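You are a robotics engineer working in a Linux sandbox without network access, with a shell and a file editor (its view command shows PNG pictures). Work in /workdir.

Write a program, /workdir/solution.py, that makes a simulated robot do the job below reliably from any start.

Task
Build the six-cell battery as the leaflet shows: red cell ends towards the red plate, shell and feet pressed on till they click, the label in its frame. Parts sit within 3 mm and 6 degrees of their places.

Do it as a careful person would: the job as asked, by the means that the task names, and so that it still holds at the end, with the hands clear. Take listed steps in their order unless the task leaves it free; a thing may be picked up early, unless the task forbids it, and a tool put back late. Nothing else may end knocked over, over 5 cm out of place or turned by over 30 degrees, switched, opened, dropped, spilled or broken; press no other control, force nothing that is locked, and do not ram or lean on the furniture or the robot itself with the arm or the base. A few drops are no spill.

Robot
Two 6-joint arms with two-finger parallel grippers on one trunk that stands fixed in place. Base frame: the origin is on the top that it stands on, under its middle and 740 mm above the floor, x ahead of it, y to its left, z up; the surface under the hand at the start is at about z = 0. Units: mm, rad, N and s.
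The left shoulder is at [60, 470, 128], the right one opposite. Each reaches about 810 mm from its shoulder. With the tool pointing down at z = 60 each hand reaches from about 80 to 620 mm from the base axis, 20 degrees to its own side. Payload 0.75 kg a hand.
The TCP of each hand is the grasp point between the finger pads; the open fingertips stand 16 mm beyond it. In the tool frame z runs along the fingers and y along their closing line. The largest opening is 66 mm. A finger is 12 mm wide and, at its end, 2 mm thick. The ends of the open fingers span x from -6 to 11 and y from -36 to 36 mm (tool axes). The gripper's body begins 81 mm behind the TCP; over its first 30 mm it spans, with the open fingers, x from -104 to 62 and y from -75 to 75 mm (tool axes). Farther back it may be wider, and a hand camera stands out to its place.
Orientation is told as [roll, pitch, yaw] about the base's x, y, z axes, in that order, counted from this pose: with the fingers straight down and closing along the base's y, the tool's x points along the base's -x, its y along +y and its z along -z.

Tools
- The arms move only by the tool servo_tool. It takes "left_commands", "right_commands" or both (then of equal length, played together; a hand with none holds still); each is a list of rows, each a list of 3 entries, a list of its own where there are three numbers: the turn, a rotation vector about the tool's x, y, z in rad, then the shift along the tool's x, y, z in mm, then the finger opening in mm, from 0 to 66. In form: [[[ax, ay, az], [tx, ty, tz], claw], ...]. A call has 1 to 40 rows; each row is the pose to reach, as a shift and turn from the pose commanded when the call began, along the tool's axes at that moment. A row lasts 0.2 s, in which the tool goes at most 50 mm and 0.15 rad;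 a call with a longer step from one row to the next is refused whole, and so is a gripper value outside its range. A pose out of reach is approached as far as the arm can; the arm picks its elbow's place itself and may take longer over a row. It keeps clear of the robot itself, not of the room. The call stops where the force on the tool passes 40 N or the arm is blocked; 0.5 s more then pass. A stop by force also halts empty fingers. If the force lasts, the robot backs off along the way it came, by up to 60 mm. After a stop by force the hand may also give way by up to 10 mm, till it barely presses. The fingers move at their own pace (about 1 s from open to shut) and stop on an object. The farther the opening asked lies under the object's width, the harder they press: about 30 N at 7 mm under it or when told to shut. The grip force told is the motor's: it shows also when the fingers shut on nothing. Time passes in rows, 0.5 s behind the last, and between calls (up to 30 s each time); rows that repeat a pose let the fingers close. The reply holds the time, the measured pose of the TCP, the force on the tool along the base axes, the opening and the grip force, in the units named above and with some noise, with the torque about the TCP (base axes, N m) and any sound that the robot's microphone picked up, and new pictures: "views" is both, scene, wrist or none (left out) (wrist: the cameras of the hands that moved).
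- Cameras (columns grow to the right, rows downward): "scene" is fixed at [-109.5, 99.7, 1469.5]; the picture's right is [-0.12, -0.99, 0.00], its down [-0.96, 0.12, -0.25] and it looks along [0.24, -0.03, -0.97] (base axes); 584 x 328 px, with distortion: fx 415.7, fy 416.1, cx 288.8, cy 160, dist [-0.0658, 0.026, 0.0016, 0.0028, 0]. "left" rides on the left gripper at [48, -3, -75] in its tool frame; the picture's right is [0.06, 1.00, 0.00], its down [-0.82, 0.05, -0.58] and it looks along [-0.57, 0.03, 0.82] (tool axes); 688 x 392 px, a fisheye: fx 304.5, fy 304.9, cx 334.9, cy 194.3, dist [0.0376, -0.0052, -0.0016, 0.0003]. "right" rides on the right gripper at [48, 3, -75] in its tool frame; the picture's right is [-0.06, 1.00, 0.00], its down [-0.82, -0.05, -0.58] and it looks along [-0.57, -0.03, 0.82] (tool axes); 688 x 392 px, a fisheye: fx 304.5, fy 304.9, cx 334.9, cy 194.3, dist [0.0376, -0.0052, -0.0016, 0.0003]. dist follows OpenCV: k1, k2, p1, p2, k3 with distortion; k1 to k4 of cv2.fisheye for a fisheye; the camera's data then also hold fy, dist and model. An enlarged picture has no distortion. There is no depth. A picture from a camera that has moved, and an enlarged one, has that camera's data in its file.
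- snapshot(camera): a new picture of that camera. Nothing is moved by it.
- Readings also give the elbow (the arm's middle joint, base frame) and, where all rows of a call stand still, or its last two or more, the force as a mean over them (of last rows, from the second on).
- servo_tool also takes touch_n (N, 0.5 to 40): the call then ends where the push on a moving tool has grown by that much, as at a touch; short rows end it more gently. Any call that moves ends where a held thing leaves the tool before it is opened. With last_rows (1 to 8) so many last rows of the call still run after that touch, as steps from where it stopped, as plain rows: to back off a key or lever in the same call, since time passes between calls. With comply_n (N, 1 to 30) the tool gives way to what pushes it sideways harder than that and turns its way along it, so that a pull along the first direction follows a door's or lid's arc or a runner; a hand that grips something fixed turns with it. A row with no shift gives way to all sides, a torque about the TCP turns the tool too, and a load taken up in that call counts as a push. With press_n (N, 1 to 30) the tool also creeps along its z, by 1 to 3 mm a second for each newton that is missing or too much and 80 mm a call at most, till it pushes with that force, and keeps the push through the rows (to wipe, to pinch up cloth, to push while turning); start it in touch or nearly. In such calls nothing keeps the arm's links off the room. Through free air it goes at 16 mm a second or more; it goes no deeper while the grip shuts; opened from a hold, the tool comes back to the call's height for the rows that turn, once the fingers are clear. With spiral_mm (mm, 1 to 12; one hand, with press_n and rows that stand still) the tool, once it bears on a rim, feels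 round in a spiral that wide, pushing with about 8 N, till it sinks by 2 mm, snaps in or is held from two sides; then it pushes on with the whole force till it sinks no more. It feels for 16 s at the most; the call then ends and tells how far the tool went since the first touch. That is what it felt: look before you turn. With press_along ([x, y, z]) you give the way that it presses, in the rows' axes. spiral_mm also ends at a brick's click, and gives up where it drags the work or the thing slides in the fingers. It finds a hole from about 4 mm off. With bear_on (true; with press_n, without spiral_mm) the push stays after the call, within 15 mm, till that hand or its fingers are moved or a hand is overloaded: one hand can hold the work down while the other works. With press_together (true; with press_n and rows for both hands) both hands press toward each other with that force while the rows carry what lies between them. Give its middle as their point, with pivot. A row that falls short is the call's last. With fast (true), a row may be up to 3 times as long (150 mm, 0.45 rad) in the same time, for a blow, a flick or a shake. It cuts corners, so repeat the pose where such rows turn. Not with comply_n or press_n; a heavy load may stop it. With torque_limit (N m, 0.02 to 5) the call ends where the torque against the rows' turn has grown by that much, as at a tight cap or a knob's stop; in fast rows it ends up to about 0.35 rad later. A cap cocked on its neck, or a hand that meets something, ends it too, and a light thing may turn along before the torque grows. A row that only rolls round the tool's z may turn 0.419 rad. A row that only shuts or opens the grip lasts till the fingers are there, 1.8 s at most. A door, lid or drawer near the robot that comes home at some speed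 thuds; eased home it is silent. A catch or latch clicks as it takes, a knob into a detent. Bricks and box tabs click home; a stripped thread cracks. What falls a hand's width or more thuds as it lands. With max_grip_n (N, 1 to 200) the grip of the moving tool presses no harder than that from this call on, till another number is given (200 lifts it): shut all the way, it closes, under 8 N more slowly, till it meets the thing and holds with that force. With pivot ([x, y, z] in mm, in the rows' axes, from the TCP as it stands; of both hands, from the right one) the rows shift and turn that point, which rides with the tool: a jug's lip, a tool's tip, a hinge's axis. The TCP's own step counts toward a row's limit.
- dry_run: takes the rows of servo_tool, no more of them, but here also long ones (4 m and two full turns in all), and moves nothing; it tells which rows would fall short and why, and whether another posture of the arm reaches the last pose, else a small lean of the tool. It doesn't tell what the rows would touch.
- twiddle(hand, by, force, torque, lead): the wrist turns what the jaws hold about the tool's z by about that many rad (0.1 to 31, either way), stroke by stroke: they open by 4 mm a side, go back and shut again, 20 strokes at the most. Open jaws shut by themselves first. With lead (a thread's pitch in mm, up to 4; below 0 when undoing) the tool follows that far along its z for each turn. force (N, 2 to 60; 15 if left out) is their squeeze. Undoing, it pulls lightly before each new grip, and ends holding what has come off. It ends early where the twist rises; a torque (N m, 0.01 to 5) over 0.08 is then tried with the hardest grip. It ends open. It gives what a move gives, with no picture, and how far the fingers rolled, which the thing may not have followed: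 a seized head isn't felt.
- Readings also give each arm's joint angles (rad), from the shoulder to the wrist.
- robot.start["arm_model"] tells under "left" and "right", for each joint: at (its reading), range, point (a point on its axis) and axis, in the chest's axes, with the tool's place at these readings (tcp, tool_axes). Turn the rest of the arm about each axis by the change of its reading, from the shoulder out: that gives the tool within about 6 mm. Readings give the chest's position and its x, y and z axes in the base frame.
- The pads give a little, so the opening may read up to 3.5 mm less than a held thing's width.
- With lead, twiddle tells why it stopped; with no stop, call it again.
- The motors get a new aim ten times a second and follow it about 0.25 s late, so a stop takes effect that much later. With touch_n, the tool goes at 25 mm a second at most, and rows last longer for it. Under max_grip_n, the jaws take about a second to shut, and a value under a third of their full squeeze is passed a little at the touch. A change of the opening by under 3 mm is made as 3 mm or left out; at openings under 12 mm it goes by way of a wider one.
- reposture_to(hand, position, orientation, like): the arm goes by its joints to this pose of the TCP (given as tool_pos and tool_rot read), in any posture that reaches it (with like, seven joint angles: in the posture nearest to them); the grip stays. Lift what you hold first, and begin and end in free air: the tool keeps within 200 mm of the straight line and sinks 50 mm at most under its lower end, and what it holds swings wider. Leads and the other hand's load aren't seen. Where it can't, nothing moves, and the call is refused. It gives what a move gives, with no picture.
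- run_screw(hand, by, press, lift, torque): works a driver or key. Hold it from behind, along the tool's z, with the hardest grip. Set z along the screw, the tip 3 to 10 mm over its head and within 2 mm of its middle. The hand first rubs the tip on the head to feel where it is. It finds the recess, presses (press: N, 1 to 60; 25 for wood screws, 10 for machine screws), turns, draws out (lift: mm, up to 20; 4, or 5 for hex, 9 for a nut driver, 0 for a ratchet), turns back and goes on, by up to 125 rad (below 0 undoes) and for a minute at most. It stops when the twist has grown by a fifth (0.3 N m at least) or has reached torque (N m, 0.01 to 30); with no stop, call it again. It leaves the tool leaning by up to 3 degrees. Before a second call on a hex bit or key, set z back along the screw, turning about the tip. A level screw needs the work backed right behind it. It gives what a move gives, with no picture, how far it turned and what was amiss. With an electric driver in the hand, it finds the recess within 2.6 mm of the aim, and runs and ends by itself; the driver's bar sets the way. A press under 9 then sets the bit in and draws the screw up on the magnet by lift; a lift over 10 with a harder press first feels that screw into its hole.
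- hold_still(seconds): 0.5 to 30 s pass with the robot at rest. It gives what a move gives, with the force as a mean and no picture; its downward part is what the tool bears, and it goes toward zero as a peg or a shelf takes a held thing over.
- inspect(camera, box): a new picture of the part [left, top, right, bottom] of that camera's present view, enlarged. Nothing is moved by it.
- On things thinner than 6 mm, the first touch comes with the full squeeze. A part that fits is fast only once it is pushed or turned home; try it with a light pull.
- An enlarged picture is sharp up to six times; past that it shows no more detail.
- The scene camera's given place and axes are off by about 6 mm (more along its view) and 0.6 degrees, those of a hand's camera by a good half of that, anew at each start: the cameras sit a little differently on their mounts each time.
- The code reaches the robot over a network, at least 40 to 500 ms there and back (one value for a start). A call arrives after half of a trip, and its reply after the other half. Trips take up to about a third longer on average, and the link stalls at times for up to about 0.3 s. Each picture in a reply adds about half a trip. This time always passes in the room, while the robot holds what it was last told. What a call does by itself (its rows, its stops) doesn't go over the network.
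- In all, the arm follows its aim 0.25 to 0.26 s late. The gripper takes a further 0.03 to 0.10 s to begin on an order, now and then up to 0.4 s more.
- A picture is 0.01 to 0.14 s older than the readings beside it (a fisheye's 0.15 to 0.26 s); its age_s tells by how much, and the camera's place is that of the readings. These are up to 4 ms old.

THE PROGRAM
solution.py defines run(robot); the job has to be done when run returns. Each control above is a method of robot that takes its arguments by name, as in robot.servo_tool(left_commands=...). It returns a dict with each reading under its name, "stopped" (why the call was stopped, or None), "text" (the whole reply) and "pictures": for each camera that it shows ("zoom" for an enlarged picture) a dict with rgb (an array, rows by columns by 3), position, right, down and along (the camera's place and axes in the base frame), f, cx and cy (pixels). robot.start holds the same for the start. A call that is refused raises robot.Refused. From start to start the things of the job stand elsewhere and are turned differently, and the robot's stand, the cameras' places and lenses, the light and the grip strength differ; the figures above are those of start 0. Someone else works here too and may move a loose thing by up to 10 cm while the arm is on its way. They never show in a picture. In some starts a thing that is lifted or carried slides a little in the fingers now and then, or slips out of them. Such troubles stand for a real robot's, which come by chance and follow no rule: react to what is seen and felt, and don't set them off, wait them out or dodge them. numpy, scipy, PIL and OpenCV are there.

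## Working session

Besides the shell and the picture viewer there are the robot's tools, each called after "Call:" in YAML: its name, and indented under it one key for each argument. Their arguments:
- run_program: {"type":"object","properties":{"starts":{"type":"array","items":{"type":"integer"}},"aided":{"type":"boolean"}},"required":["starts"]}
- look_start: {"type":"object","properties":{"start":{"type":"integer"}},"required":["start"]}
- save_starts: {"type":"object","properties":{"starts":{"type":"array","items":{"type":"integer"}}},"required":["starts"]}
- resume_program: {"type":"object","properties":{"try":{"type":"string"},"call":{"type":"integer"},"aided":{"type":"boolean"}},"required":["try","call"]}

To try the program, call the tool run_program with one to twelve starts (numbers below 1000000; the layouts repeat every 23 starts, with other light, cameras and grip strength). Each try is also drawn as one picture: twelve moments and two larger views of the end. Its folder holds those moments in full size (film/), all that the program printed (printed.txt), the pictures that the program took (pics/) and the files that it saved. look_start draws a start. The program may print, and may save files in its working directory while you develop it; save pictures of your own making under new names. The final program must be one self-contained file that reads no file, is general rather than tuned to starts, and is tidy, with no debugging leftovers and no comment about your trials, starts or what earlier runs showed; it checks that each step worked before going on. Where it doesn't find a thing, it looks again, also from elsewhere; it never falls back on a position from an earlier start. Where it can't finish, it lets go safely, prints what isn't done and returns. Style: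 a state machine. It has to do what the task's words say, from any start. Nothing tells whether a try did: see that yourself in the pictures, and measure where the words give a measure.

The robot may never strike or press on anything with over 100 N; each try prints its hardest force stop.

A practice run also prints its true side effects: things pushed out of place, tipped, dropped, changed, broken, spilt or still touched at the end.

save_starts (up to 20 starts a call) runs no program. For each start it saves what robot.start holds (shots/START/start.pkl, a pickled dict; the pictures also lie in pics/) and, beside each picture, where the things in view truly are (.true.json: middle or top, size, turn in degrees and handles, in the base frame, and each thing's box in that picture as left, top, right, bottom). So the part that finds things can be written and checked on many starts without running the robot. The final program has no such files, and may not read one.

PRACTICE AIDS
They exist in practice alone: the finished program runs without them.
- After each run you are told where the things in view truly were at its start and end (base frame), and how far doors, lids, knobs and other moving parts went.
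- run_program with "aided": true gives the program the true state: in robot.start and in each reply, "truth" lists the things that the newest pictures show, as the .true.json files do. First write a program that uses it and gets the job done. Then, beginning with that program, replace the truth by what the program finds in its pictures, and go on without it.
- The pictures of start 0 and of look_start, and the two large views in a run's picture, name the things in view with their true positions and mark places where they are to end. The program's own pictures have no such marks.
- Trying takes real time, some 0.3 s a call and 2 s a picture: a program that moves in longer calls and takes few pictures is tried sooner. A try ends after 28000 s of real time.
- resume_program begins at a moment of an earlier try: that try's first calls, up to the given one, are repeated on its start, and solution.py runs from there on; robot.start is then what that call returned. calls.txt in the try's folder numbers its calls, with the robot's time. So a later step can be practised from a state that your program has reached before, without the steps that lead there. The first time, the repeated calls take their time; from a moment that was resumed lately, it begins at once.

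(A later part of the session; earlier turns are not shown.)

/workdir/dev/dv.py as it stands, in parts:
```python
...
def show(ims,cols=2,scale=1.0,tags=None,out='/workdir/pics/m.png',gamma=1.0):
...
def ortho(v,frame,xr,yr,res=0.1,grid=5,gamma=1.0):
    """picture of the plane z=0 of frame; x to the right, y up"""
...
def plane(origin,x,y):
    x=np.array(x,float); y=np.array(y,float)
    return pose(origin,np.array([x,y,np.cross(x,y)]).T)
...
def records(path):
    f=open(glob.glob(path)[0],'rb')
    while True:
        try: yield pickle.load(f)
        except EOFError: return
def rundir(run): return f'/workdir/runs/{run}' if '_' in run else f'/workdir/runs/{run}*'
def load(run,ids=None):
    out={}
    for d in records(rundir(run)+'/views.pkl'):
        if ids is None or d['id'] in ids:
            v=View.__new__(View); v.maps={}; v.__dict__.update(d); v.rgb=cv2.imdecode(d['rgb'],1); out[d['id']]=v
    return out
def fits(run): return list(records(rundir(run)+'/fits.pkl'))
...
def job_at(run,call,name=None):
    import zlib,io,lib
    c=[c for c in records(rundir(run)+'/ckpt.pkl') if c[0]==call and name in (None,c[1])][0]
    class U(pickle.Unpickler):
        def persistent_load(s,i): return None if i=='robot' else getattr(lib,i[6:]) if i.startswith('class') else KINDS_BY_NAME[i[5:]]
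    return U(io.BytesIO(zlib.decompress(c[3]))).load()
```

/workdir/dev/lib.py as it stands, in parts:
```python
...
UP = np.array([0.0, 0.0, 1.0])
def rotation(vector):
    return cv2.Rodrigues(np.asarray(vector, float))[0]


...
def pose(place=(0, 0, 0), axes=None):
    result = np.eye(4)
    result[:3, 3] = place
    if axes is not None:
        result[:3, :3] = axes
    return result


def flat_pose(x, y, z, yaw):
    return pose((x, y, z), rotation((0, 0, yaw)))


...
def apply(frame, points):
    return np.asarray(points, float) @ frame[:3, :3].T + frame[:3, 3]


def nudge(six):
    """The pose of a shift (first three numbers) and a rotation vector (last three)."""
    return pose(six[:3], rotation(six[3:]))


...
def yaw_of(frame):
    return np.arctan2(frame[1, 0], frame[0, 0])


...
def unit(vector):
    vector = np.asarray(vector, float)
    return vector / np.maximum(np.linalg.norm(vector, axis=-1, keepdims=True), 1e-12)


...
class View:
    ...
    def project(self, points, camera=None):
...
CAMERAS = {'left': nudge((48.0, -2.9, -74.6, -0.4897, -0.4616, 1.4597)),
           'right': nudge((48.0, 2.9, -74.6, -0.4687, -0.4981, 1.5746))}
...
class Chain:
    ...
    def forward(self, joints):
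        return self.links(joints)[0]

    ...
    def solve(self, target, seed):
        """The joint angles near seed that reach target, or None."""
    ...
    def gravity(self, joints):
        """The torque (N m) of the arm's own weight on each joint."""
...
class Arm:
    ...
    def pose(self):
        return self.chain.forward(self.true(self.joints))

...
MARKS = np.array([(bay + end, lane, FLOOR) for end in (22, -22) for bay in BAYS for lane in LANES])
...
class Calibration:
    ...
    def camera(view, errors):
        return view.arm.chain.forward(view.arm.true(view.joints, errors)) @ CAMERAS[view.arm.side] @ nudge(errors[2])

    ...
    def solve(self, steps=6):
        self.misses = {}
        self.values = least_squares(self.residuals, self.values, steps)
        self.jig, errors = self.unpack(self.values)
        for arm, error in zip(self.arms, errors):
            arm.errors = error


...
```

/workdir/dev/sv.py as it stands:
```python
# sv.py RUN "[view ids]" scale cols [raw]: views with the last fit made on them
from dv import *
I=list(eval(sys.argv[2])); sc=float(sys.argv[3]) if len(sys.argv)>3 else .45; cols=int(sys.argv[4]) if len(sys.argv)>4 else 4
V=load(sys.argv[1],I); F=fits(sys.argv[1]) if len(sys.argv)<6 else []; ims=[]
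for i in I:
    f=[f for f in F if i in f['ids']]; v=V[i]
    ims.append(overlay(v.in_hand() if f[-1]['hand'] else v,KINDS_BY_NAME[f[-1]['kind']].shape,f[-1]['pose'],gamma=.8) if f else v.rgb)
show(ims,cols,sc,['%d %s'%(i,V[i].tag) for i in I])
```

View /workdir/pics/m.png

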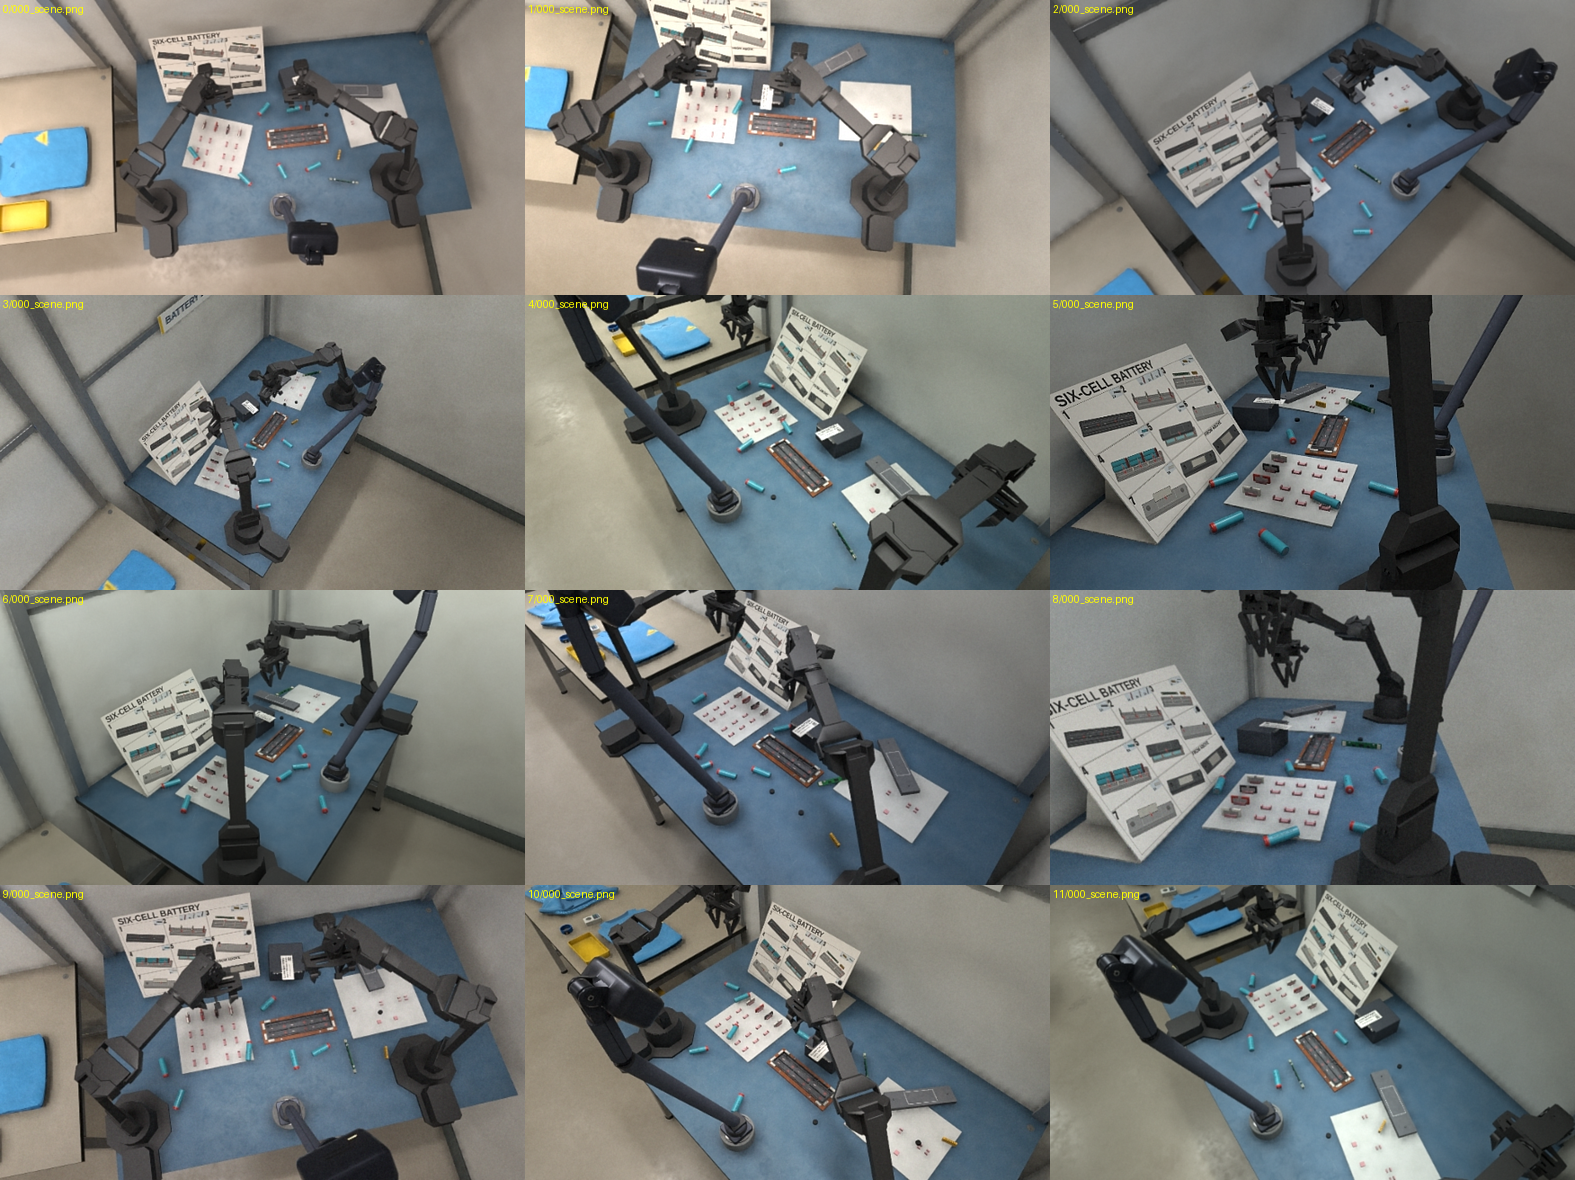

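```bash
cd /workdir; OMP_NUM_THREADS=1 python3 dev/sv.py 023_start6 "[72,73,74,75]" 1.1 2
```

```text
(no output)
```

View /workdir/pics/m.png

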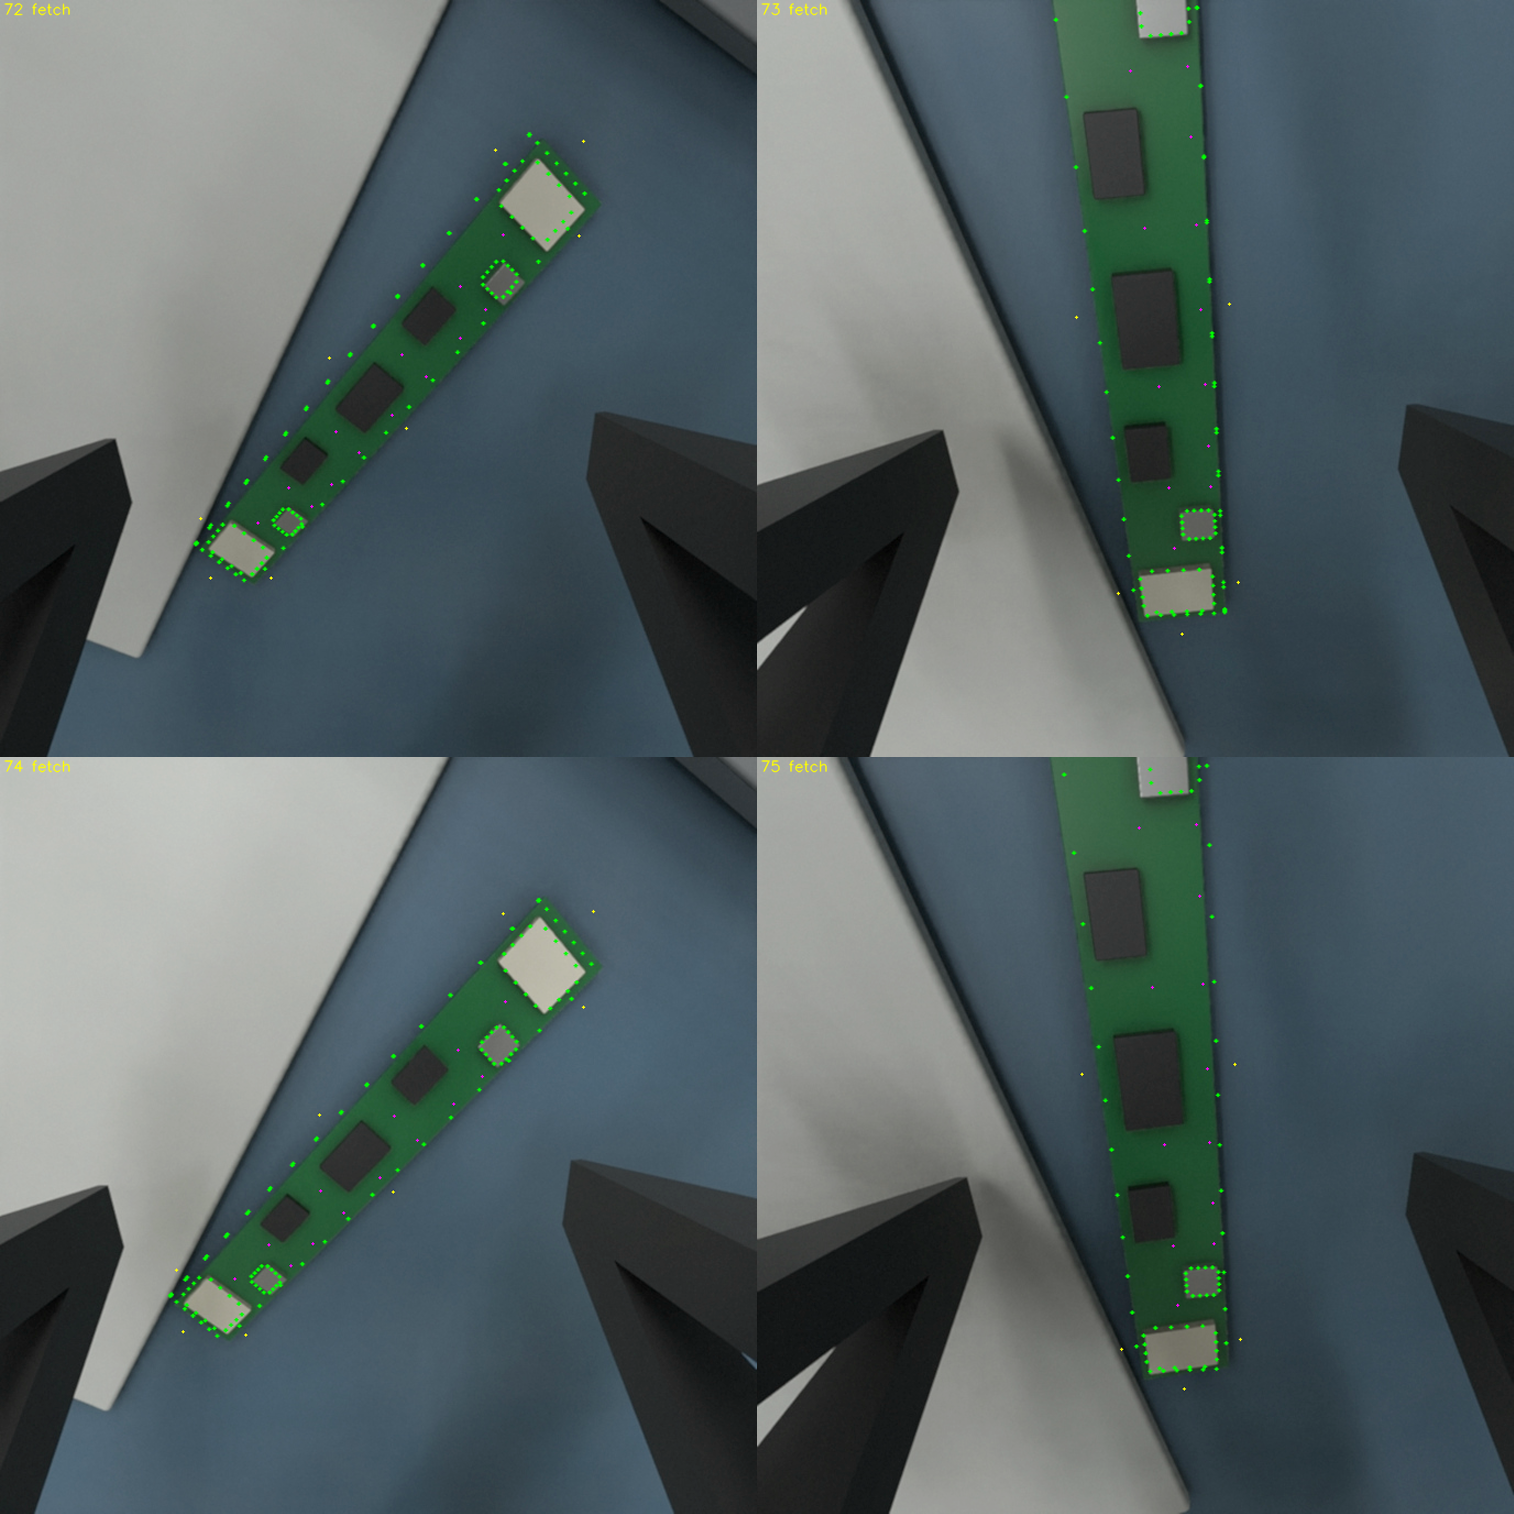

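```bash
cd /workdir; cat > dev/t31.py <<'E'
from dv import *
V=load('023_start6',range(72,80))
print([t for t in V[72].truth if 'protection' in t['name']])
F=[f for f in fits('023_start6') if f['kind']=='board']
P=F[1]['pose']; print(P)
x=P[:3,0]*(1,1,0); x=unit(x); y=np.cross(UP,x)
ims=[]
for i in (72,73,74,75):
    ims.append(ortho(V[i],plane((*P[:2,3],3.8),x,y),(-68,68),(-16,16),0.09,2))
show(ims,1,1)
E
OMP_NUM_THREADS=1 python3 dev/t31.py
```

```text
[{'name': 'green protection board', 'centre': [474.0, -472.0, 3.0], 'size': [120.0, 6.0, 18.0], 'yaw': -104.0, 'tilt': 90, 'foot_top_z': [0.0, 6.0]}]
[[   0.24   -0.1     0.97  479.24]
 [   0.97    0.05   -0.23 -471.75]
 [  -0.03    0.99    0.11   -1.47]
 [   0.      0.      0.      1.  ]]
```

View /workdir/pics/m.png

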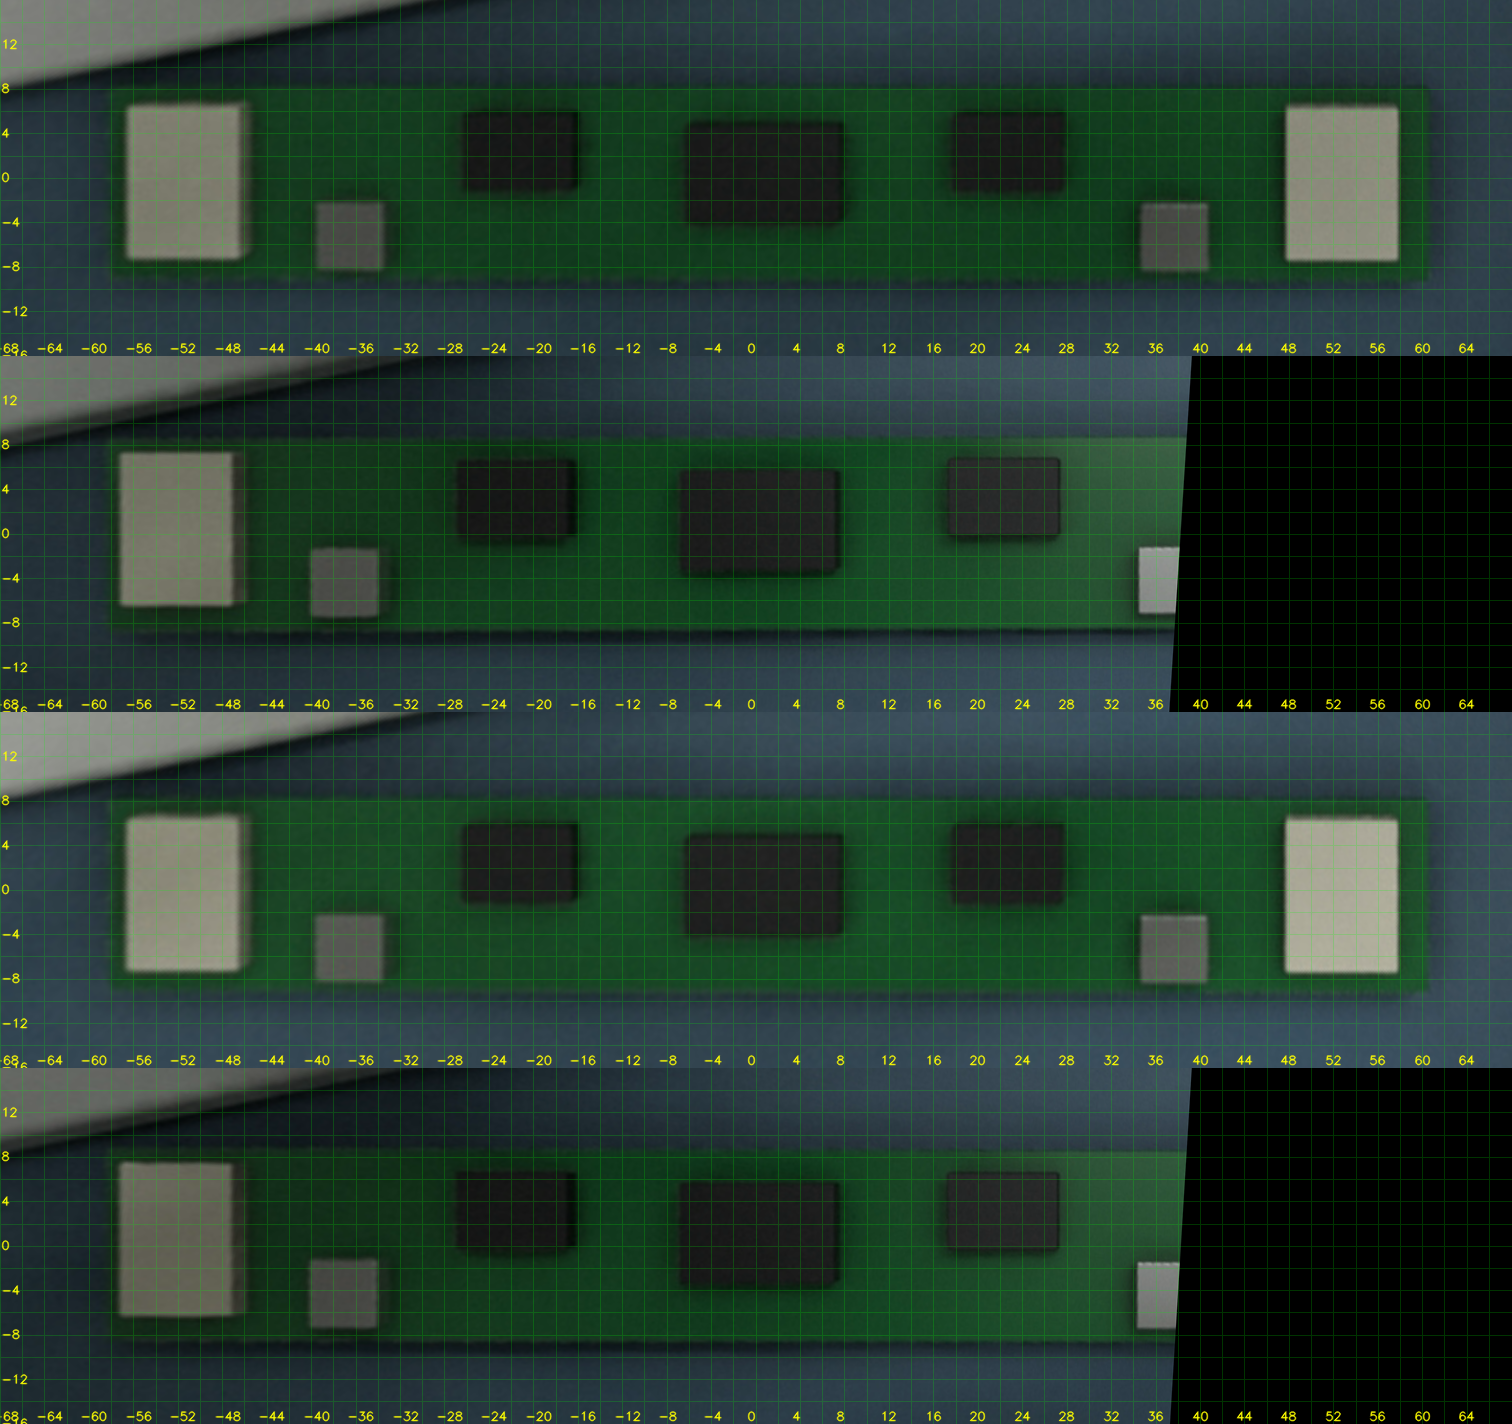

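```bash
cd /workdir; for s in 0 9 6; do echo == $s; grep -E "jig|fit (fetch|check)|plan " runs/023_start$s/log.txt | awk '/plan/{a=$2; next} /jig \[/{print; next} /fit/{match($0,/vs truth \[[^]]*\]/); print a, $2, $5, substr($0,RSTART+9,RLENGTH-9)}' | paste - - - | cut -c1-200 | head -20; done
```

```text
== 0
    jig [275.2 -106.2 0. ] -91.06 views [7, 9] fingers [2, 2] med 0.14 rms 0.21	    jig [274.6 -107.2 0. ] -91.24 views [13, 15] fingers [2, 2] med 0.19 rms 0.60	left fetch 1.09 [4.8 -8.1 1.9]
left check 0.87 [2.5 -6.7 -0.7]	left fetch 0.86 [6.4 -8.2 2.3]	left check 1.03 [1.2 -7.8 2.9]
left fetch 0.87 [3.5 -7.8 2.5]	right fetch 0.94 [1.2 -9.5 0.8]	right check 1.06 [-0.3 -6.5 -0.4]
left fetch 1.02 [5.6 -8.5 2.7]	right fetch 1.08 [2.1 -6.7 -2.6]	right check 0.97 [-2.6 -6.6 0.3]
right fetch 0.72 [-2.1 -2.3 -2.5]	right check 0.79 [0.5 -7.3 -1.3]	right fetch 1.13 [-2.9 -4.9 -0.3]
right check 1.00 [-2.7 -7.1 0.7]	right fetch 1.02 [0.2 -5. 0.7]	right check 1.12 [-1.5 -6.7 0.4]
right fetch 1.05 [-0.6 -8.3 -0.4]	right check 1.05 [-1.5 -5.8 0.9]	right fetch 1.07 [1.9 -5.5 0.7]
right check 1.11 [-0.7 -6.1 -0.1]	right fetch 1.10 [2.8 -9.8 -2.8]	right check 1.05 [0.5 -6.9 0.8]
left fetch 1.15 [7.6 -7.7 1.8]	left check 1.07 [1.6 -6.7 1.8]	right fetch 0.96 [4.8 -3.7 2.8]
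left fetch 1.13 [3.5 -7.3 -0. ]	left check 1.06 [2.1 -7.7 0.1]	right fetch 1.05 [-6.8 -8.8 -2.8]
right check 1.00 [-0.1 -6. -2.8]	right fetch 1.07 [-3.6 -7.4 -0.6]	right check 1.01 [1.6 -6.7 -0.7]
right fetch 0.98 [-8.9 -5.1 0.5]	right fetch 0.93 [-8.6 -5.2 -0. ]	right fetch 0.90 [-8.4 -5.4 0.2]
right fetch 0.98 [-8.3 -5.3 0.5]	right check 1.02 [-2.4 -7.2 0.4]	right fetch 1.01 [-2.3 -7.3 0.3]
right check 1.04 [-1.6 -6.9 -0.2]		
== 9
    jig [274.5 -99.5 0. ] -89.91 views [7, 9] fingers [2, 2] med 0.11 rms 0.22	    jig [273.2 -99.4 0. ] -89.93 views [13, 15] fingers [2, 2] med 0.16 rms 0.34	left fetch 1.00 [-2. 0.3 1.7]
left check 0.87 [-1.4 0.3 -0.3]	left fetch 1.03 [-2.2 0.6 0.3]	left check 0.97 [-1.4 0.5 -1.1]
right fetch 0.89 [-0.9 2.7 -2.1]	right check 1.01 [-0.9 0.9 -0.6]	left fetch 1.04 [-1.8 0.1 -0.6]
right fetch 0.88 [-0.9 1.5 1. ]	right check 0.99 [-1.2 1.2 -0.5]	left fetch 1.07 [-2.7 0.5 0.4]
right fetch 1.08 [-0.9 0.8 -0.5]	right check 0.98 [-1.7 0.3 0.1]	right fetch 0.82 [-2.1 1. -0.7]
right check 0.78 [-1.5 -1.2 0.2]	right fetch 1.15 [-0.8 2.7 -1.1]	right fetch 1.17 [-1. 1. -0.9]
right check 1.07 [-2.1 0.6 0.6]	right fetch 1.07 [-1.9 1.1 -0.1]	right check 1.16 [-2.3 1.8 0.5]
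right fetch 1.07 [-1.1 1.3 0.6]	right check 1.04 [-2. 1.4 1.6]	right fetch 1.12 [-1.6 1.9 -2.4]
right check 1.11 [-1.5 1.5 0.6]	right fetch 1.14 [-2. 0.3 -2.2]	right check 1.02 [-1.5 1.4 0.8]
left fetch 1.09 [0.3 -2.4 2.7]	left check 1.11 [-2.2 0.7 1.5]	left fetch 1.10 [-1.9 -0.9 0.9]
left check 1.07 [-1.7 1.2 1.1]	right fetch 0.95 [-3.1 0.9 -2.2]	right check 0.96 [-1.3 1.6 -2.7]
right fetch 1.04 [-2.3 0.9 -0.9]	right check 0.97 [-1.7 1.3 -0.6]	right fetch 1.11 [-1.3 0.7 -1.9]
right check 1.00 [-1.5 0.5 -1.2]	right fetch 1.11 [-1.7 2.4 -0.4]	right check 0.98 [-1.8 0.2 1.1]
right fetch 1.01 [-1.6 1.6 -0.4]	right check 1.04 [-2.2 0.6 0.3]	
== 6
    jig [276.8 -99.1 0. ] -90.02 views [7, 9] fingers [2, 2] med 0.14 rms 0.27	    jig [278.6 -98.6 0. ] -89.89 views [13, 15] fingers [2, 2] med 0.17 rms 0.34	left fetch 1.11 [4.2 1.1 -1.5]
left check 0.89 [4. 1.1 -0.9]	left fetch 0.99 [4.7 1.1 -1.1]	left check 1.07 [3.7 1.2 0.7]
left fetch 0.93 [3.6 -0.1 -0.1]	right fetch 0.96 [3. -1.4 3. ]	right check 0.99 [3.8 1.1 -0.1]
left fetch 1.09 [4.4 1.2 -0.8]	right fetch 1.00 [2.7 -0.9 1.4]	right check 0.98 [4.6 1.3 -0.2]
right fetch 0.90 [5.2 0.3 -4.5]	right fetch 0.92 [6.2 0.1 -4.9]	right fetch 1.00 [6.2 -0. -3.8]
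right fetch 0.95 [6.6 0.1 -4.8]	right fetch 0.98 [7. -0.1 -6.2]	right fetch 0.97 [6.7 -0.3 -5.7]
right fetch 0.95 [6.6 -0.2 -5.5]	right fetch 0.95 [6.7 -0.3 -6.3]	right fetch 0.98 [7.3 -0.6 -7.2]
```

```bash
cd /workdir; grep -v "new keys" runs/023_start9/log.txt | grep -B14 -A3 -E '!!' | cut -c1-220 | head -120
```

```text
    descend [1. 0.1 3.5] F [0.7 0.7 1.3] #196
    grip l 13 -> 12.7
#198 t407 cpu27 check white plate [-35. -4.]
    fit check v[56, 57] 0.97 (0.56 0.96) moved [-1.5 -0.1 3.9 0.9 13.8 -2.7] each ['0.96', '1.11'] vs truth [-1.4 0.5 -1.1] tilt 19
#202 t413 cpu28 press white plate [-35. -4.]
    grip l 0 -> 0.0
    settle l [-0.3 0.9 -1.7 0. -0. 0.1] #206
    descend [0.7 -0.7 4.7] F [1.6 -1.2 3.2] #210
    push 7 [0.8 0.8 4.1] F [-1.5 5.8 11.1] #211
    push 12 [0.9 1.1 3.8] F [3.6 -5.2 20.3] #212
    push 17 [1.3 3.3 3.5] F [1.9 -1.9 24.7] #213
    push 20 [1.6 3.3 3. ] F [4.4 -5.6 28.3] #214
    push 24 [1.6 5. 2.8] F [-1.6 8. 24.7] #215
    push 24 [1.9 6.9 2. ] F [-2.3 9.3 24. ] #216
  !! Trouble('the white plate does not go home') <- press
#217 t438 cpu28 recover white plate [-35. -4.]
    grip l 8.0 -> 8.0
#219 t442 cpu28 fetch white plate [-35. -4.]
--
    settle r [-0.1 -0.5 0.6 0.1 -0.1 0.1] #231
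    grip r 0 -> 2.9
#233 t473 cpu29 insert white plate [-35. -4.]
    fit measure_load v[60] 0.97 (0.65 0.66) moved [0.9 -0. -1.3 -0. -1.2 0. ]
    settle r [0.1 -0.3 -0.1 -0.1 0. -0.1] #240
    descend [0.7 0.1 0.8] F [-0.3 -1.5 -1. ] #247
    grip r 13 -> 12.7
#249 t498 cpu30 check white plate [-35. -4.]
    fit check v[61, 62] 1.01 (0.56 0.90) moved [0. 0.3 -0.6 0.5 -0.6 0.1] each ['1.04', '0.99'] vs truth [-0.9 0.9 -0.6] tilt 0
#253 t504 cpu30 press white plate [-35. -4.]
    grip r 0 -> 0.0
    settle r [-0.1 -0.7 0.6 -0.1 0.1 0.1] #256
    descend [0.4 0.1 0.2] F [0.5 1.2 -0.2] #261
#262 t522 cpu31 search white plate [35. -4.]
  !! Trouble('the left arm has no clear way') <- search look_over travel
#294 t604 cpu36 recover white plate [35. -4.]
#294 t604 cpu36 fetch white plate [35. -4.]
    plan left 9.2 at [375.8 115. 13.4] hold [0. 0. 2.5] lean 0.00 roll 0.00 relay
--
    descend [0.4 0.4 -0.1] F [-0.9 -0.5 0.3] #835
    grip r 20.8 -> 20.7
#837 t1769 cpu73 check foot [-90. 0.5]
    fit check v[142, 143] 0.97 (0.56 0.83) moved [-0.5 0. 1.4 0.1 -3.3 0.1] each ['0.92', '1.04'] vs truth [-1.7 1.3 -0.6] tilt 0
#841 t1774 cpu73 press foot [-90. 0.5]
    grip r 0 -> 0.0
    settle r [-0.5 0.7 0.8 -0. -0.1 -0. ] #845
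    descend [-0.1 0.8 0.5] F [1.7 6.7 0.9] #848
    push 9 [-0.2 0.6 0.2] F [1.4 5.3 15.6] #849
      #850 servo_tool: heard: snap
    push 15 [-0.1 1.1 -0.8] F [3.4 10. 20.7] #850
    push 21 [-0.2 1.2 -0.9] F [4.1 10.1 28.4] #851
    push 26 [-0.2 1.1 -0.9] F [4.1 11.3 32. ] #852
      #853 servo_tool: stops so far: 1, the hardest at 40 N | stopped in row 2 (right hand): the force on the tool passed its limit at 40 N (the readings are from after the stop); the commanded pose is now the measured o
  !! Trouble('stopped in row 2 (right hand): the force on the tool passed its limit at 40 N (the readings are from after the stop); the commanded pose is now the measured one') <- press press push play
#853 t1795 cpu73 recover foot [-90. 0.5]
      #854 reposture_to: stops so far: 1, the hardest at 40 N
      #855 servo_tool: stops so far: 1, the hardest at 40 N
--
      #932 servo_tool: stops so far: 1, the hardest at 40 N
      #933 servo_tool: stops so far: 1, the hardest at 40 N
      #934 servo_tool: stops so far: 1, the hardest at 40 N
      #935 servo_tool: stops so far: 1, the hardest at 40 N
    descend [0.6 0.8 1.5] F [-0.5 -1. 6.9] #935
      #936 servo_tool: stops so far: 1, the hardest at 40 N
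    push 9 [0.4 0.5 1.4] F [2.2 3.1 13.7] #936
      #937 servo_tool: heard: snap | stops so far: 1, the hardest at 40 N
    push 15 [0. 0.2 0.5] F [4. 4.3 20.4] #937
      #938 servo_tool: stops so far: 1, the hardest at 40 N
    push 21 [-0.1 0.1 0.3] F [2.1 2.5 28.8] #938
      #939 servo_tool: stops so far: 1, the hardest at 40 N
    push 26 [-0.1 0.2 0.3] F [4.6 6.9 35.4] #939
      #940 servo_tool: stops so far: 2, the hardest at 41 N | stopped in row 2 (right hand): the force on the tool passed its limit at 41 N (the readings are from after the stop); the commanded pose is now the measured o
  !! Trouble('stopped in row 2 (right hand): the force on the tool passed its limit at 41 N (the readings are from after the stop); the commanded pose is now the measured one') <- press press push play
#940 t1948 cpu79 recover foot [90. 0.5]
      #941 reposture_to: stops so far: 2, the hardest at 41 N
      #942 servo_tool: stops so far: 2, the hardest at 41 N
```

```bash
cd /workdir; cat > dev/t32.py <<'E'
from dv import *
for run in sys.argv[1:]:
    C=[c for c in records(rundir(run)+'/ckpt.pkl')]
    call=[c[0] for c in C if c[1]=='choose'][0]
    j=job_at(run,call,'choose'); c=j.calibration
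    V=load(run,range(0,60))
    print(run,[ (t['centre'],t['yaw']) for v in V.values() for t in v.truth if 'lower' in t['name']][:1])
    for it in range(2):
        print(c.jig[:3,3],np.degrees(yaw_of(c.jig)))
        for a in j.arms:
            print(a.side,(a.errors[0]*1000).round(),(a.errors[1]*1000).round(1),a.errors[2,:3],a.errors[2,3:]*1000)
            print('  ',np.array([np.sqrt(np.mean((v.project(apply(c.jig,MARKS)[n],c.camera(v,a.errors))-p)**2)) for v,n,p in c.sightings[a]]), [len(n) for v,n,p in c.sightings[a]])
        c.solve(10)
E
OMP_NUM_THREADS=1 python3 dev/t32.py 023_start0 023_start6
```

```text
023_start0 [([275.0, -100.0, 15.0], -90.0)]
[ 274.62 -107.22    0.  ] -91.23968495903596
left [-29.  -6.  -4. 120. -26.  19.] [ 3.4 -0.6 -4.6  1.3 -3.1 -1.1] [ 2.34 -1.62  2.95] [0.03 2.97 0.56]
   [0.18 0.19 0.17 0.17 0.16 0.16 0.3  0.3  0.56 0.46 0.46 1.02 0.57] [12, 12, 8, 12, 12, 10, 8, 6, 6, 12, 12, 12, 8]
right [-20.  -8.  16.   2.  30. -47.] [ 6.2  6.7 -2.2 -2.5  0.8  0.4] [-0.23 -0.46  3.4 ] [-0.54  5.77  0.58]
   [0.16 0.26 0.23 0.29 0.17 0.32 0.19 0.33 0.33 1.56 0.29 1.18 0.36 1.66 0.33] [12, 11, 12, 12, 10, 12, 12, 10, 8, 9, 6, 11, 6, 11, 9]
[ 274.69 -107.3     0.  ] -91.24749979231066
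left [-29.  -6.  -5. 120. -26.  19.] [ 3.3 -0.2 -4.2  1.3 -3.2 -1.1] [ 2.34 -1.61  2.95] [0.08 2.95 0.57]
   [0.18 0.19 0.17 0.17 0.15 0.16 0.31 0.29 0.56 0.47 0.42 1.08 0.55] [12, 12, 8, 12, 12, 10, 8, 6, 6, 12, 12, 12, 8]
right [-20.  -8.  16.   2.  31. -47.] [ 6.4  6.6 -2.4 -2.7  0.4  0.5] [-0.23 -0.44  3.4 ] [-0.45  5.79  0.58]
   [0.16 0.25 0.23 0.29 0.18 0.32 0.19 0.33 0.34 1.56 0.29 1.23 0.37 1.67 0.33] [12, 11, 12, 12, 10, 12, 12, 10, 8, 9, 6, 11, 6, 11, 9]
023_start6 [([275.0, -100.0, 15.0], -90.0)]
[278.6  -98.56   0.  ] -89.8923105860012
left [ 14.  16. -15. -48. -13.  30.] [-6.  -3.7  0.8 -4.2 -3.3 -0.6] [ 0.62  2.24 -5.09] [ 2.08  6.2  -0.11]
   [0.12 0.2  0.21 0.18 0.27 0.24 0.32 0.63 0.27 0.5  0.21 0.23 0.68] [12, 12, 8, 12, 12, 10, 8, 6, 6, 12, 12, 12, 9]
right [ 13.  22. -26. -40.   8. -10.] [ -8.8 -15.8  -5.5   2.   -5.8   1.4] [ 1.01  3.82 -6.22] [-3.62  4.82  0.1 ]
   [0.18 0.28 0.64 0.24 0.27 0.2  0.25 0.24 0.2  0.45 0.69 0.35 0.35 0.37 0.47] [12, 10, 12, 11, 12, 12, 12, 10, 8, 4, 4, 11, 6, 12, 6]
[278.59 -98.59   0.  ] -89.89596766790272
left [ 14.  16. -15. -48. -14.  30.] [-5.9 -3.8  0.8 -4.1 -3.3 -0.6] [ 0.61  2.25 -5.08] [ 2.11  6.21 -0.09]
   [0.12 0.2  0.21 0.18 0.27 0.24 0.32 0.62 0.27 0.51 0.21 0.23 0.69] [12, 12, 8, 12, 12, 10, 8, 6, 6, 12, 12, 12, 9]
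right [ 13.  21. -26. -40.   8. -10.] [ -8.7 -15.6  -5.4   2.1  -5.7   1.4] [ 1.01  3.82 -6.22] [-3.61  4.82  0.11]
   [0.18 0.28 0.64 0.24 0.27 0.2  0.25 0.24 0.2  0.45 0.7  0.35 0.35 0.38 0.47] [12, 10, 12, 11, 12, 12, 12, 10, 8, 4, 4, 11, 6, 12, 6]
```

```bash
cd /workdir; cat > dev/t33.py <<'E'
from dv import *
from scipy.optimize import least_squares as LS
def data(run):
    C=[c for c in records(rundir(run)+'/ckpt.pkl')]
    call=[c[0] for c in C if c[1]=='choose'][0]
    j=job_at(run,call,'choose'); c=j.calibration
    V=load(run,range(0,40)); t=[t for v in V.values() for t in v.truth if 'lower' in t['name']][0]
    jig=flat_pose(t['centre'][0],t['centre'][1],0,np.radians(t['yaw']))@pose((0,-0.45,0))
    return j,c,jig
TERMS={'off':(6,np.array((0.02,0.01,0.015,0.05,0.04,0.04))*2),'gain':(6,0.01),'sag':(6,np.array([0,3,3,8,8,8])*1e-3),'sin':(12,0.015),'base':(3,5.),'btilt':(2,0.01),'cam':(6,np.array((3,3,3,.006,.006,.006))),'tool':(6,np.array([2,2,2,.02,.02,.02])),'sin2':(12,0.01)}
def fit(a,c,jig,terms):
    S=c.sightings[a]; M=apply(jig,MARKS); G=[a.chain.gravity(v.joints) for v,_,_ in S]
    def un(x):
        d={};k=0
        for t in TERMS:
            n,s=TERMS[t]
            if t in terms: d[t]=x[k:k+n]*s; k+=n
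            else: d[t]=np.zeros(n)
        return d
    def res(x):
        d=un(x); R=[]
        for (v,n,p),g in zip(S,G):
            q=v.joints; q=q+d['off']+d['gain']*(q-a.chain.home)+d['sag']*g+d['sin'][:6]*np.sin(q)+d['sin'][6:]*np.cos(q)+d['sin2'][:6]*np.sin(2*q)+d['sin2'][6:]*np.cos(2*q)
            T=a.chain.forward(q); T=pose(a.chain.shoulder+d['base'],rotation((*d['btilt'],0)))@pose(-a.chain.shoulder)@T
            R.append((v.project(M[n],T@nudge(d['tool'])@CAMERAS[a.side]@nudge(d['cam']))-p).ravel())
        P=[np.ravel(apply(CAMERAS[a.side]@nudge(d['cam']),t)-c.TIPS)/0.15 for t in c.tips[a]]
        return np.r_[np.concatenate(R)/0.25,x,np.concatenate(P)]
    n=sum(TERMS[t][0] for t in terms); r=LS(res,np.zeros(n),loss='soft_l1',max_nfev=15)
    m=sum(2*len(n) for _,n,_ in S)
    return (r.fun[:m]*.25).std(),un(r.x)
if __name__=='__main__':
  D=[data(r) for r in ('023_start0','023_start6','023_start9','023_start11')]
  for terms in eval(sys.argv[1]):
    out=[fit(a,c,jig,terms) for j,c,jig in D for a in j.arms]
    print(terms,np.array([o[0] for o in out]))
    if len(sys.argv)>2:
        for o in out: print('   ',*[(t,(o[1][t]*(1 if t in('base',) else 1000)).round(1).tolist()) for t in terms if t!='cam'])
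E
time OMP_NUM_THREADS=1 python3 dev/t33.py "[['off','cam']+x for x in ([],['gain'],['sag'],['base'],['sin'],['tool'],['gain','base'],['sag','base'],['sag','sin'],['gain','sag','base','btilt','tool'],['sin','sin2'])]"
```

```text
Traceback (most recent call last):
  File "/workdir/dev/t33.py", line 32, in <module>
    D=[data(r) for r in ('023_start0','023_start6','023_start9','023_start11')]
       ~~~~^^^
  File "/workdir/dev/t33.py", line 7, in data
    V=load(run,range(0,40)); t=[t for v in V.values() for t in v.truth if 'lower' in t['name']][0]
                               ~~~~~~~~~~~~~~~~~~~~~~~~~~~~~~~~~~~~~~~~~~~~~~~~~~~~~~~~~~~~~~~~^^^
IndexError: list index out of range

real	0m1.327s
user	0m1.087s
sys	0m0.196s
```

```bash
cd /workdir; sed -i "s/V=load(run,range(0,40)); t=\[t for v in V.values() for t in v.truth if 'lower' in t\['name'\]\]\[0\]/t=dict(centre=(275,50*round(c.jig[1,3]\/50)),yaw=-90)/" dev/t33.py; python3 - <<'E'
import pickle
L=pickle.load(open('/workdir/dev/layouts.pkl','rb'))
print(type(L)); 
for k in (L if isinstance(L,dict) else range(len(L))):
    T=L[k]; T=T.values() if isinstance(T,dict) else T
    print(k,[(t['centre'],t['yaw']) for t in T if 'lower' in t['name'] or 'jig' in t['name']][:1],end='; ')
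E
time OMP_NUM_THREADS=1 python3 dev/t33.py "[['off','cam']+x for x in ([],['gain'],['sag'],['base'],['sin'],['tool'],['gain','base'],['sag','base'],['sag','sin'],['gain','sag','base','btilt','tool'],['sin','sin2'])]"
```

```text
<class 'dict'>
0 []; 1 []; 2 []; 3 []; 4 []; 5 [([275.0, -100.0, 15.0], -90.0)]; 6 []; 7 []; 8 []; 9 []; 10 []; 11 []; 12 []; 13 []; 14 []; 15 []; 16 []; 17 []; 18 []; 19 []; 20 []; 21 []; 22 []; ['off', 'cam'] [1.88 0.72 0.53 0.48 0.8  0.54 0.26 0.36]
['off', 'cam', 'gain'] [0.79 0.69 0.35 0.38 0.46 0.28 0.22 0.33]
['off', 'cam', 'sag'] [1.72 0.69 0.5  0.69 0.42 0.33 0.23 0.35]
['off', 'cam', 'base'] [0.59 0.67 0.33 0.37 0.39 0.29 0.24 0.35]
['off', 'cam', 'sin'] [0.96 0.69 0.35 0.4  0.51 0.27 0.21 0.34]
['off', 'cam', 'tool'] [1.46 0.71 0.75 0.48 0.6  0.53 0.25 0.36]
['off', 'cam', 'gain', 'base'] [0.56 0.7  0.32 0.32 0.75 0.27 0.21 0.34]
['off', 'cam', 'sag', 'base'] [0.48 0.66 0.44 0.35 0.51 0.28 0.22 0.35]
['off', 'cam', 'sag', 'sin'] [0.76 0.67 0.34 0.38 0.39 0.28 0.2  0.33]
['off', 'cam', 'gain', 'sag', 'base', 'btilt', 'tool'] [0.61 0.65 0.37 0.35 0.38 0.27 0.2  0.34]
['off', 'cam', 'sin', 'sin2'] [1.27 0.67 0.43 0.39 0.5  0.31 0.21 0.33]
real	0m57.968s
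user	0m57.424s
sys	0m0.131s
```

```bash
cd /workdir; cat > dev/t34.py <<'E'
from dv import *
run='023_start0'
C=[c for c in records(rundir(run)+'/ckpt.pkl')]
j=job_at(run,[c[0] for c in C if c[1]=='choose'][0],'choose'); c=j.calibration
a=j.arms[1]; ids=[]
for k in (9,11,13):
    v,n,p=c.sightings[a][k]; r=v.project(apply(c.jig,MARKS)[n],c.camera(v,a.errors))-p
    print(v.id,v.joints,n); print(r.T); ids.append((v.id,p))
V=load(run,[i for i,_ in ids]); ims=[]
for i,p in ids:
    im=cv2.resize(V[i].rgb,None,fx=2,fy=2,interpolation=cv2.INTER_CUBIC)
    for q in p: cv2.circle(im,(int(q[0]*2+1),int(q[1]*2+1)),1,(0,255,0),-1)
    ims.append(im[:,400:1000])
show(ims,3,.85)
E
OMP_NUM_THREADS=1 python3 dev/t34.py; OMP_NUM_THREADS=1 python3 dev/t33.py "[['off','cam']+x for x in (['base'],['sag','base'])]" v
```

```text
32 [ 1.05  0.33  1.67 -0.    1.1   2.65] [ 1  2  3  4  5  8  9 10 11]
[[ 0.09  0.38  0.29  0.41  0.17  0.28  0.4   0.34  0.15]
 [-6.43  0.89  0.93  0.01 -0.07  0.35  0.12 -0.05  0.05]]
34 [ 1.02  0.26  1.8  -0.    1.04  1.05] [ 0  1  2  3  4  5  6  7  8 10 11]
[[-1.19 -1.08 -1.89 -1.65 -1.56 -1.34 -0.6  -0.38 -0.6  -1.34 -0.89]
 [-1.15 -0.97 -1.29 -1.18 -1.1  -0.99 -1.   -1.01 -1.19 -1.3  -1.29]]
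36 [ 1.    0.23  1.84 -0.    1.05 -0.54] [ 0  1  2  3  5  6  7  8  9 10 11]
[[ 0.01 -0.07 -0.03 -0.04 -0.15 -0.23 -0.18 -0.29 -0.03 -0.01  0.2 ]
 [ 0.04  0.04 -0.45 -0.33 -7.68  0.2   0.41  0.61  0.36  0.37  0.15]]
['off', 'cam', 'base'] [0.59 0.67 0.33 0.37 0.39 0.29 0.24 0.35]
    ('off', [-35.8, -1.0, -6.0, 123.1, -24.5, 29.8]) ('base', [-4.6, 6.0, 1.4])
    ('off', [0.7, 2.7, -3.8, 1.9, 33.6, -51.3]) ('base', [4.7, -1.1, -0.2])
    ('off', [12.1, 8.3, -4.1, -48.7, -14.7, 32.3]) ('base', [-3.0, -3.4, 0.5])
    ('off', [13.1, 7.5, -12.4, -39.8, 10.9, -7.3]) ('base', [-1.2, 2.5, -1.4])
    ('off', [-12.3, -0.2, 0.8, 36.8, 7.7, 13.0]) ('base', [1.4, 0.9, -0.2])
    ('off', [-20.1, 1.7, 0.5, 56.8, -0.0, -42.4]) ('base', [-1.2, -3.4, 1.9])
    ('off', [-2.0, 3.7, -12.5, 6.2, 12.7, 66.2]) ('base', [-0.6, -0.1, -1.6])
    ('off', [3.0, -0.8, -12.7, -2.5, 10.6, 10.6]) ('base', [-0.3, 0.4, -2.8])
['off', 'cam', 'sag', 'base'] [0.48 0.66 0.44 0.35 0.51 0.28 0.22 0.35]
    ('off', [-39.3, -7.9, -4.3, 123.2, -22.9, 28.3]) ('sag', [0.0, 0.7, -0.7, 1.4, -4.3, -0.0]) ('base', [-6.4, 5.2, 1.5])
    ('off', [0.7, 1.6, -2.3, 1.6, 33.9, -51.2]) ('sag', [-0.0, 0.1, -0.3, -0.8, 0.0, -0.0]) ('base', [4.7, -1.0, -0.3])
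    ('off', [17.3, 0.2, -2.6, -49.9, -13.7, 36.2]) ('sag', [0.0, 0.1, 0.3, 2.1, 1.9, 0.0]) ('base', [-0.6, -2.7, 0.2])
    ('off', [11.8, 3.6, -16.3, -39.2, 9.2, -11.8]) ('sag', [0.0, 0.5, 1.4, 3.2, 3.8, -0.0]) ('base', [-1.4, 2.9, -0.2])
    ('off', [-15.2, 5.7, 3.0, 38.3, 11.7, 14.8]) ('sag', [-0.0, -0.4, -0.6, -2.7, -4.4, -0.0]) ('base', [0.8, -0.7, -1.8])
    ('off', [-18.7, -4.9, 4.5, 56.6, -0.9, -42.1]) ('sag', [-0.0, 0.4, 0.0, 0.4, -2.2, 0.0]) ('base', [-0.3, -3.0, 1.1])
    ('off', [-0.4, -5.6, -10.8, 6.2, 10.0, 67.5]) ('sag', [0.0, 0.6, 1.3, 1.4, -2.9, 2.5]) ('base', [0.6, -1.0, -1.9])
    ('off', [3.8, 4.2, -13.8, -2.4, 10.1, 8.4]) ('sag', [0.0, -0.3, -0.1, 0.4, 0.8, 0.1]) ('base', [-0.0, -0.1, -1.9])
```

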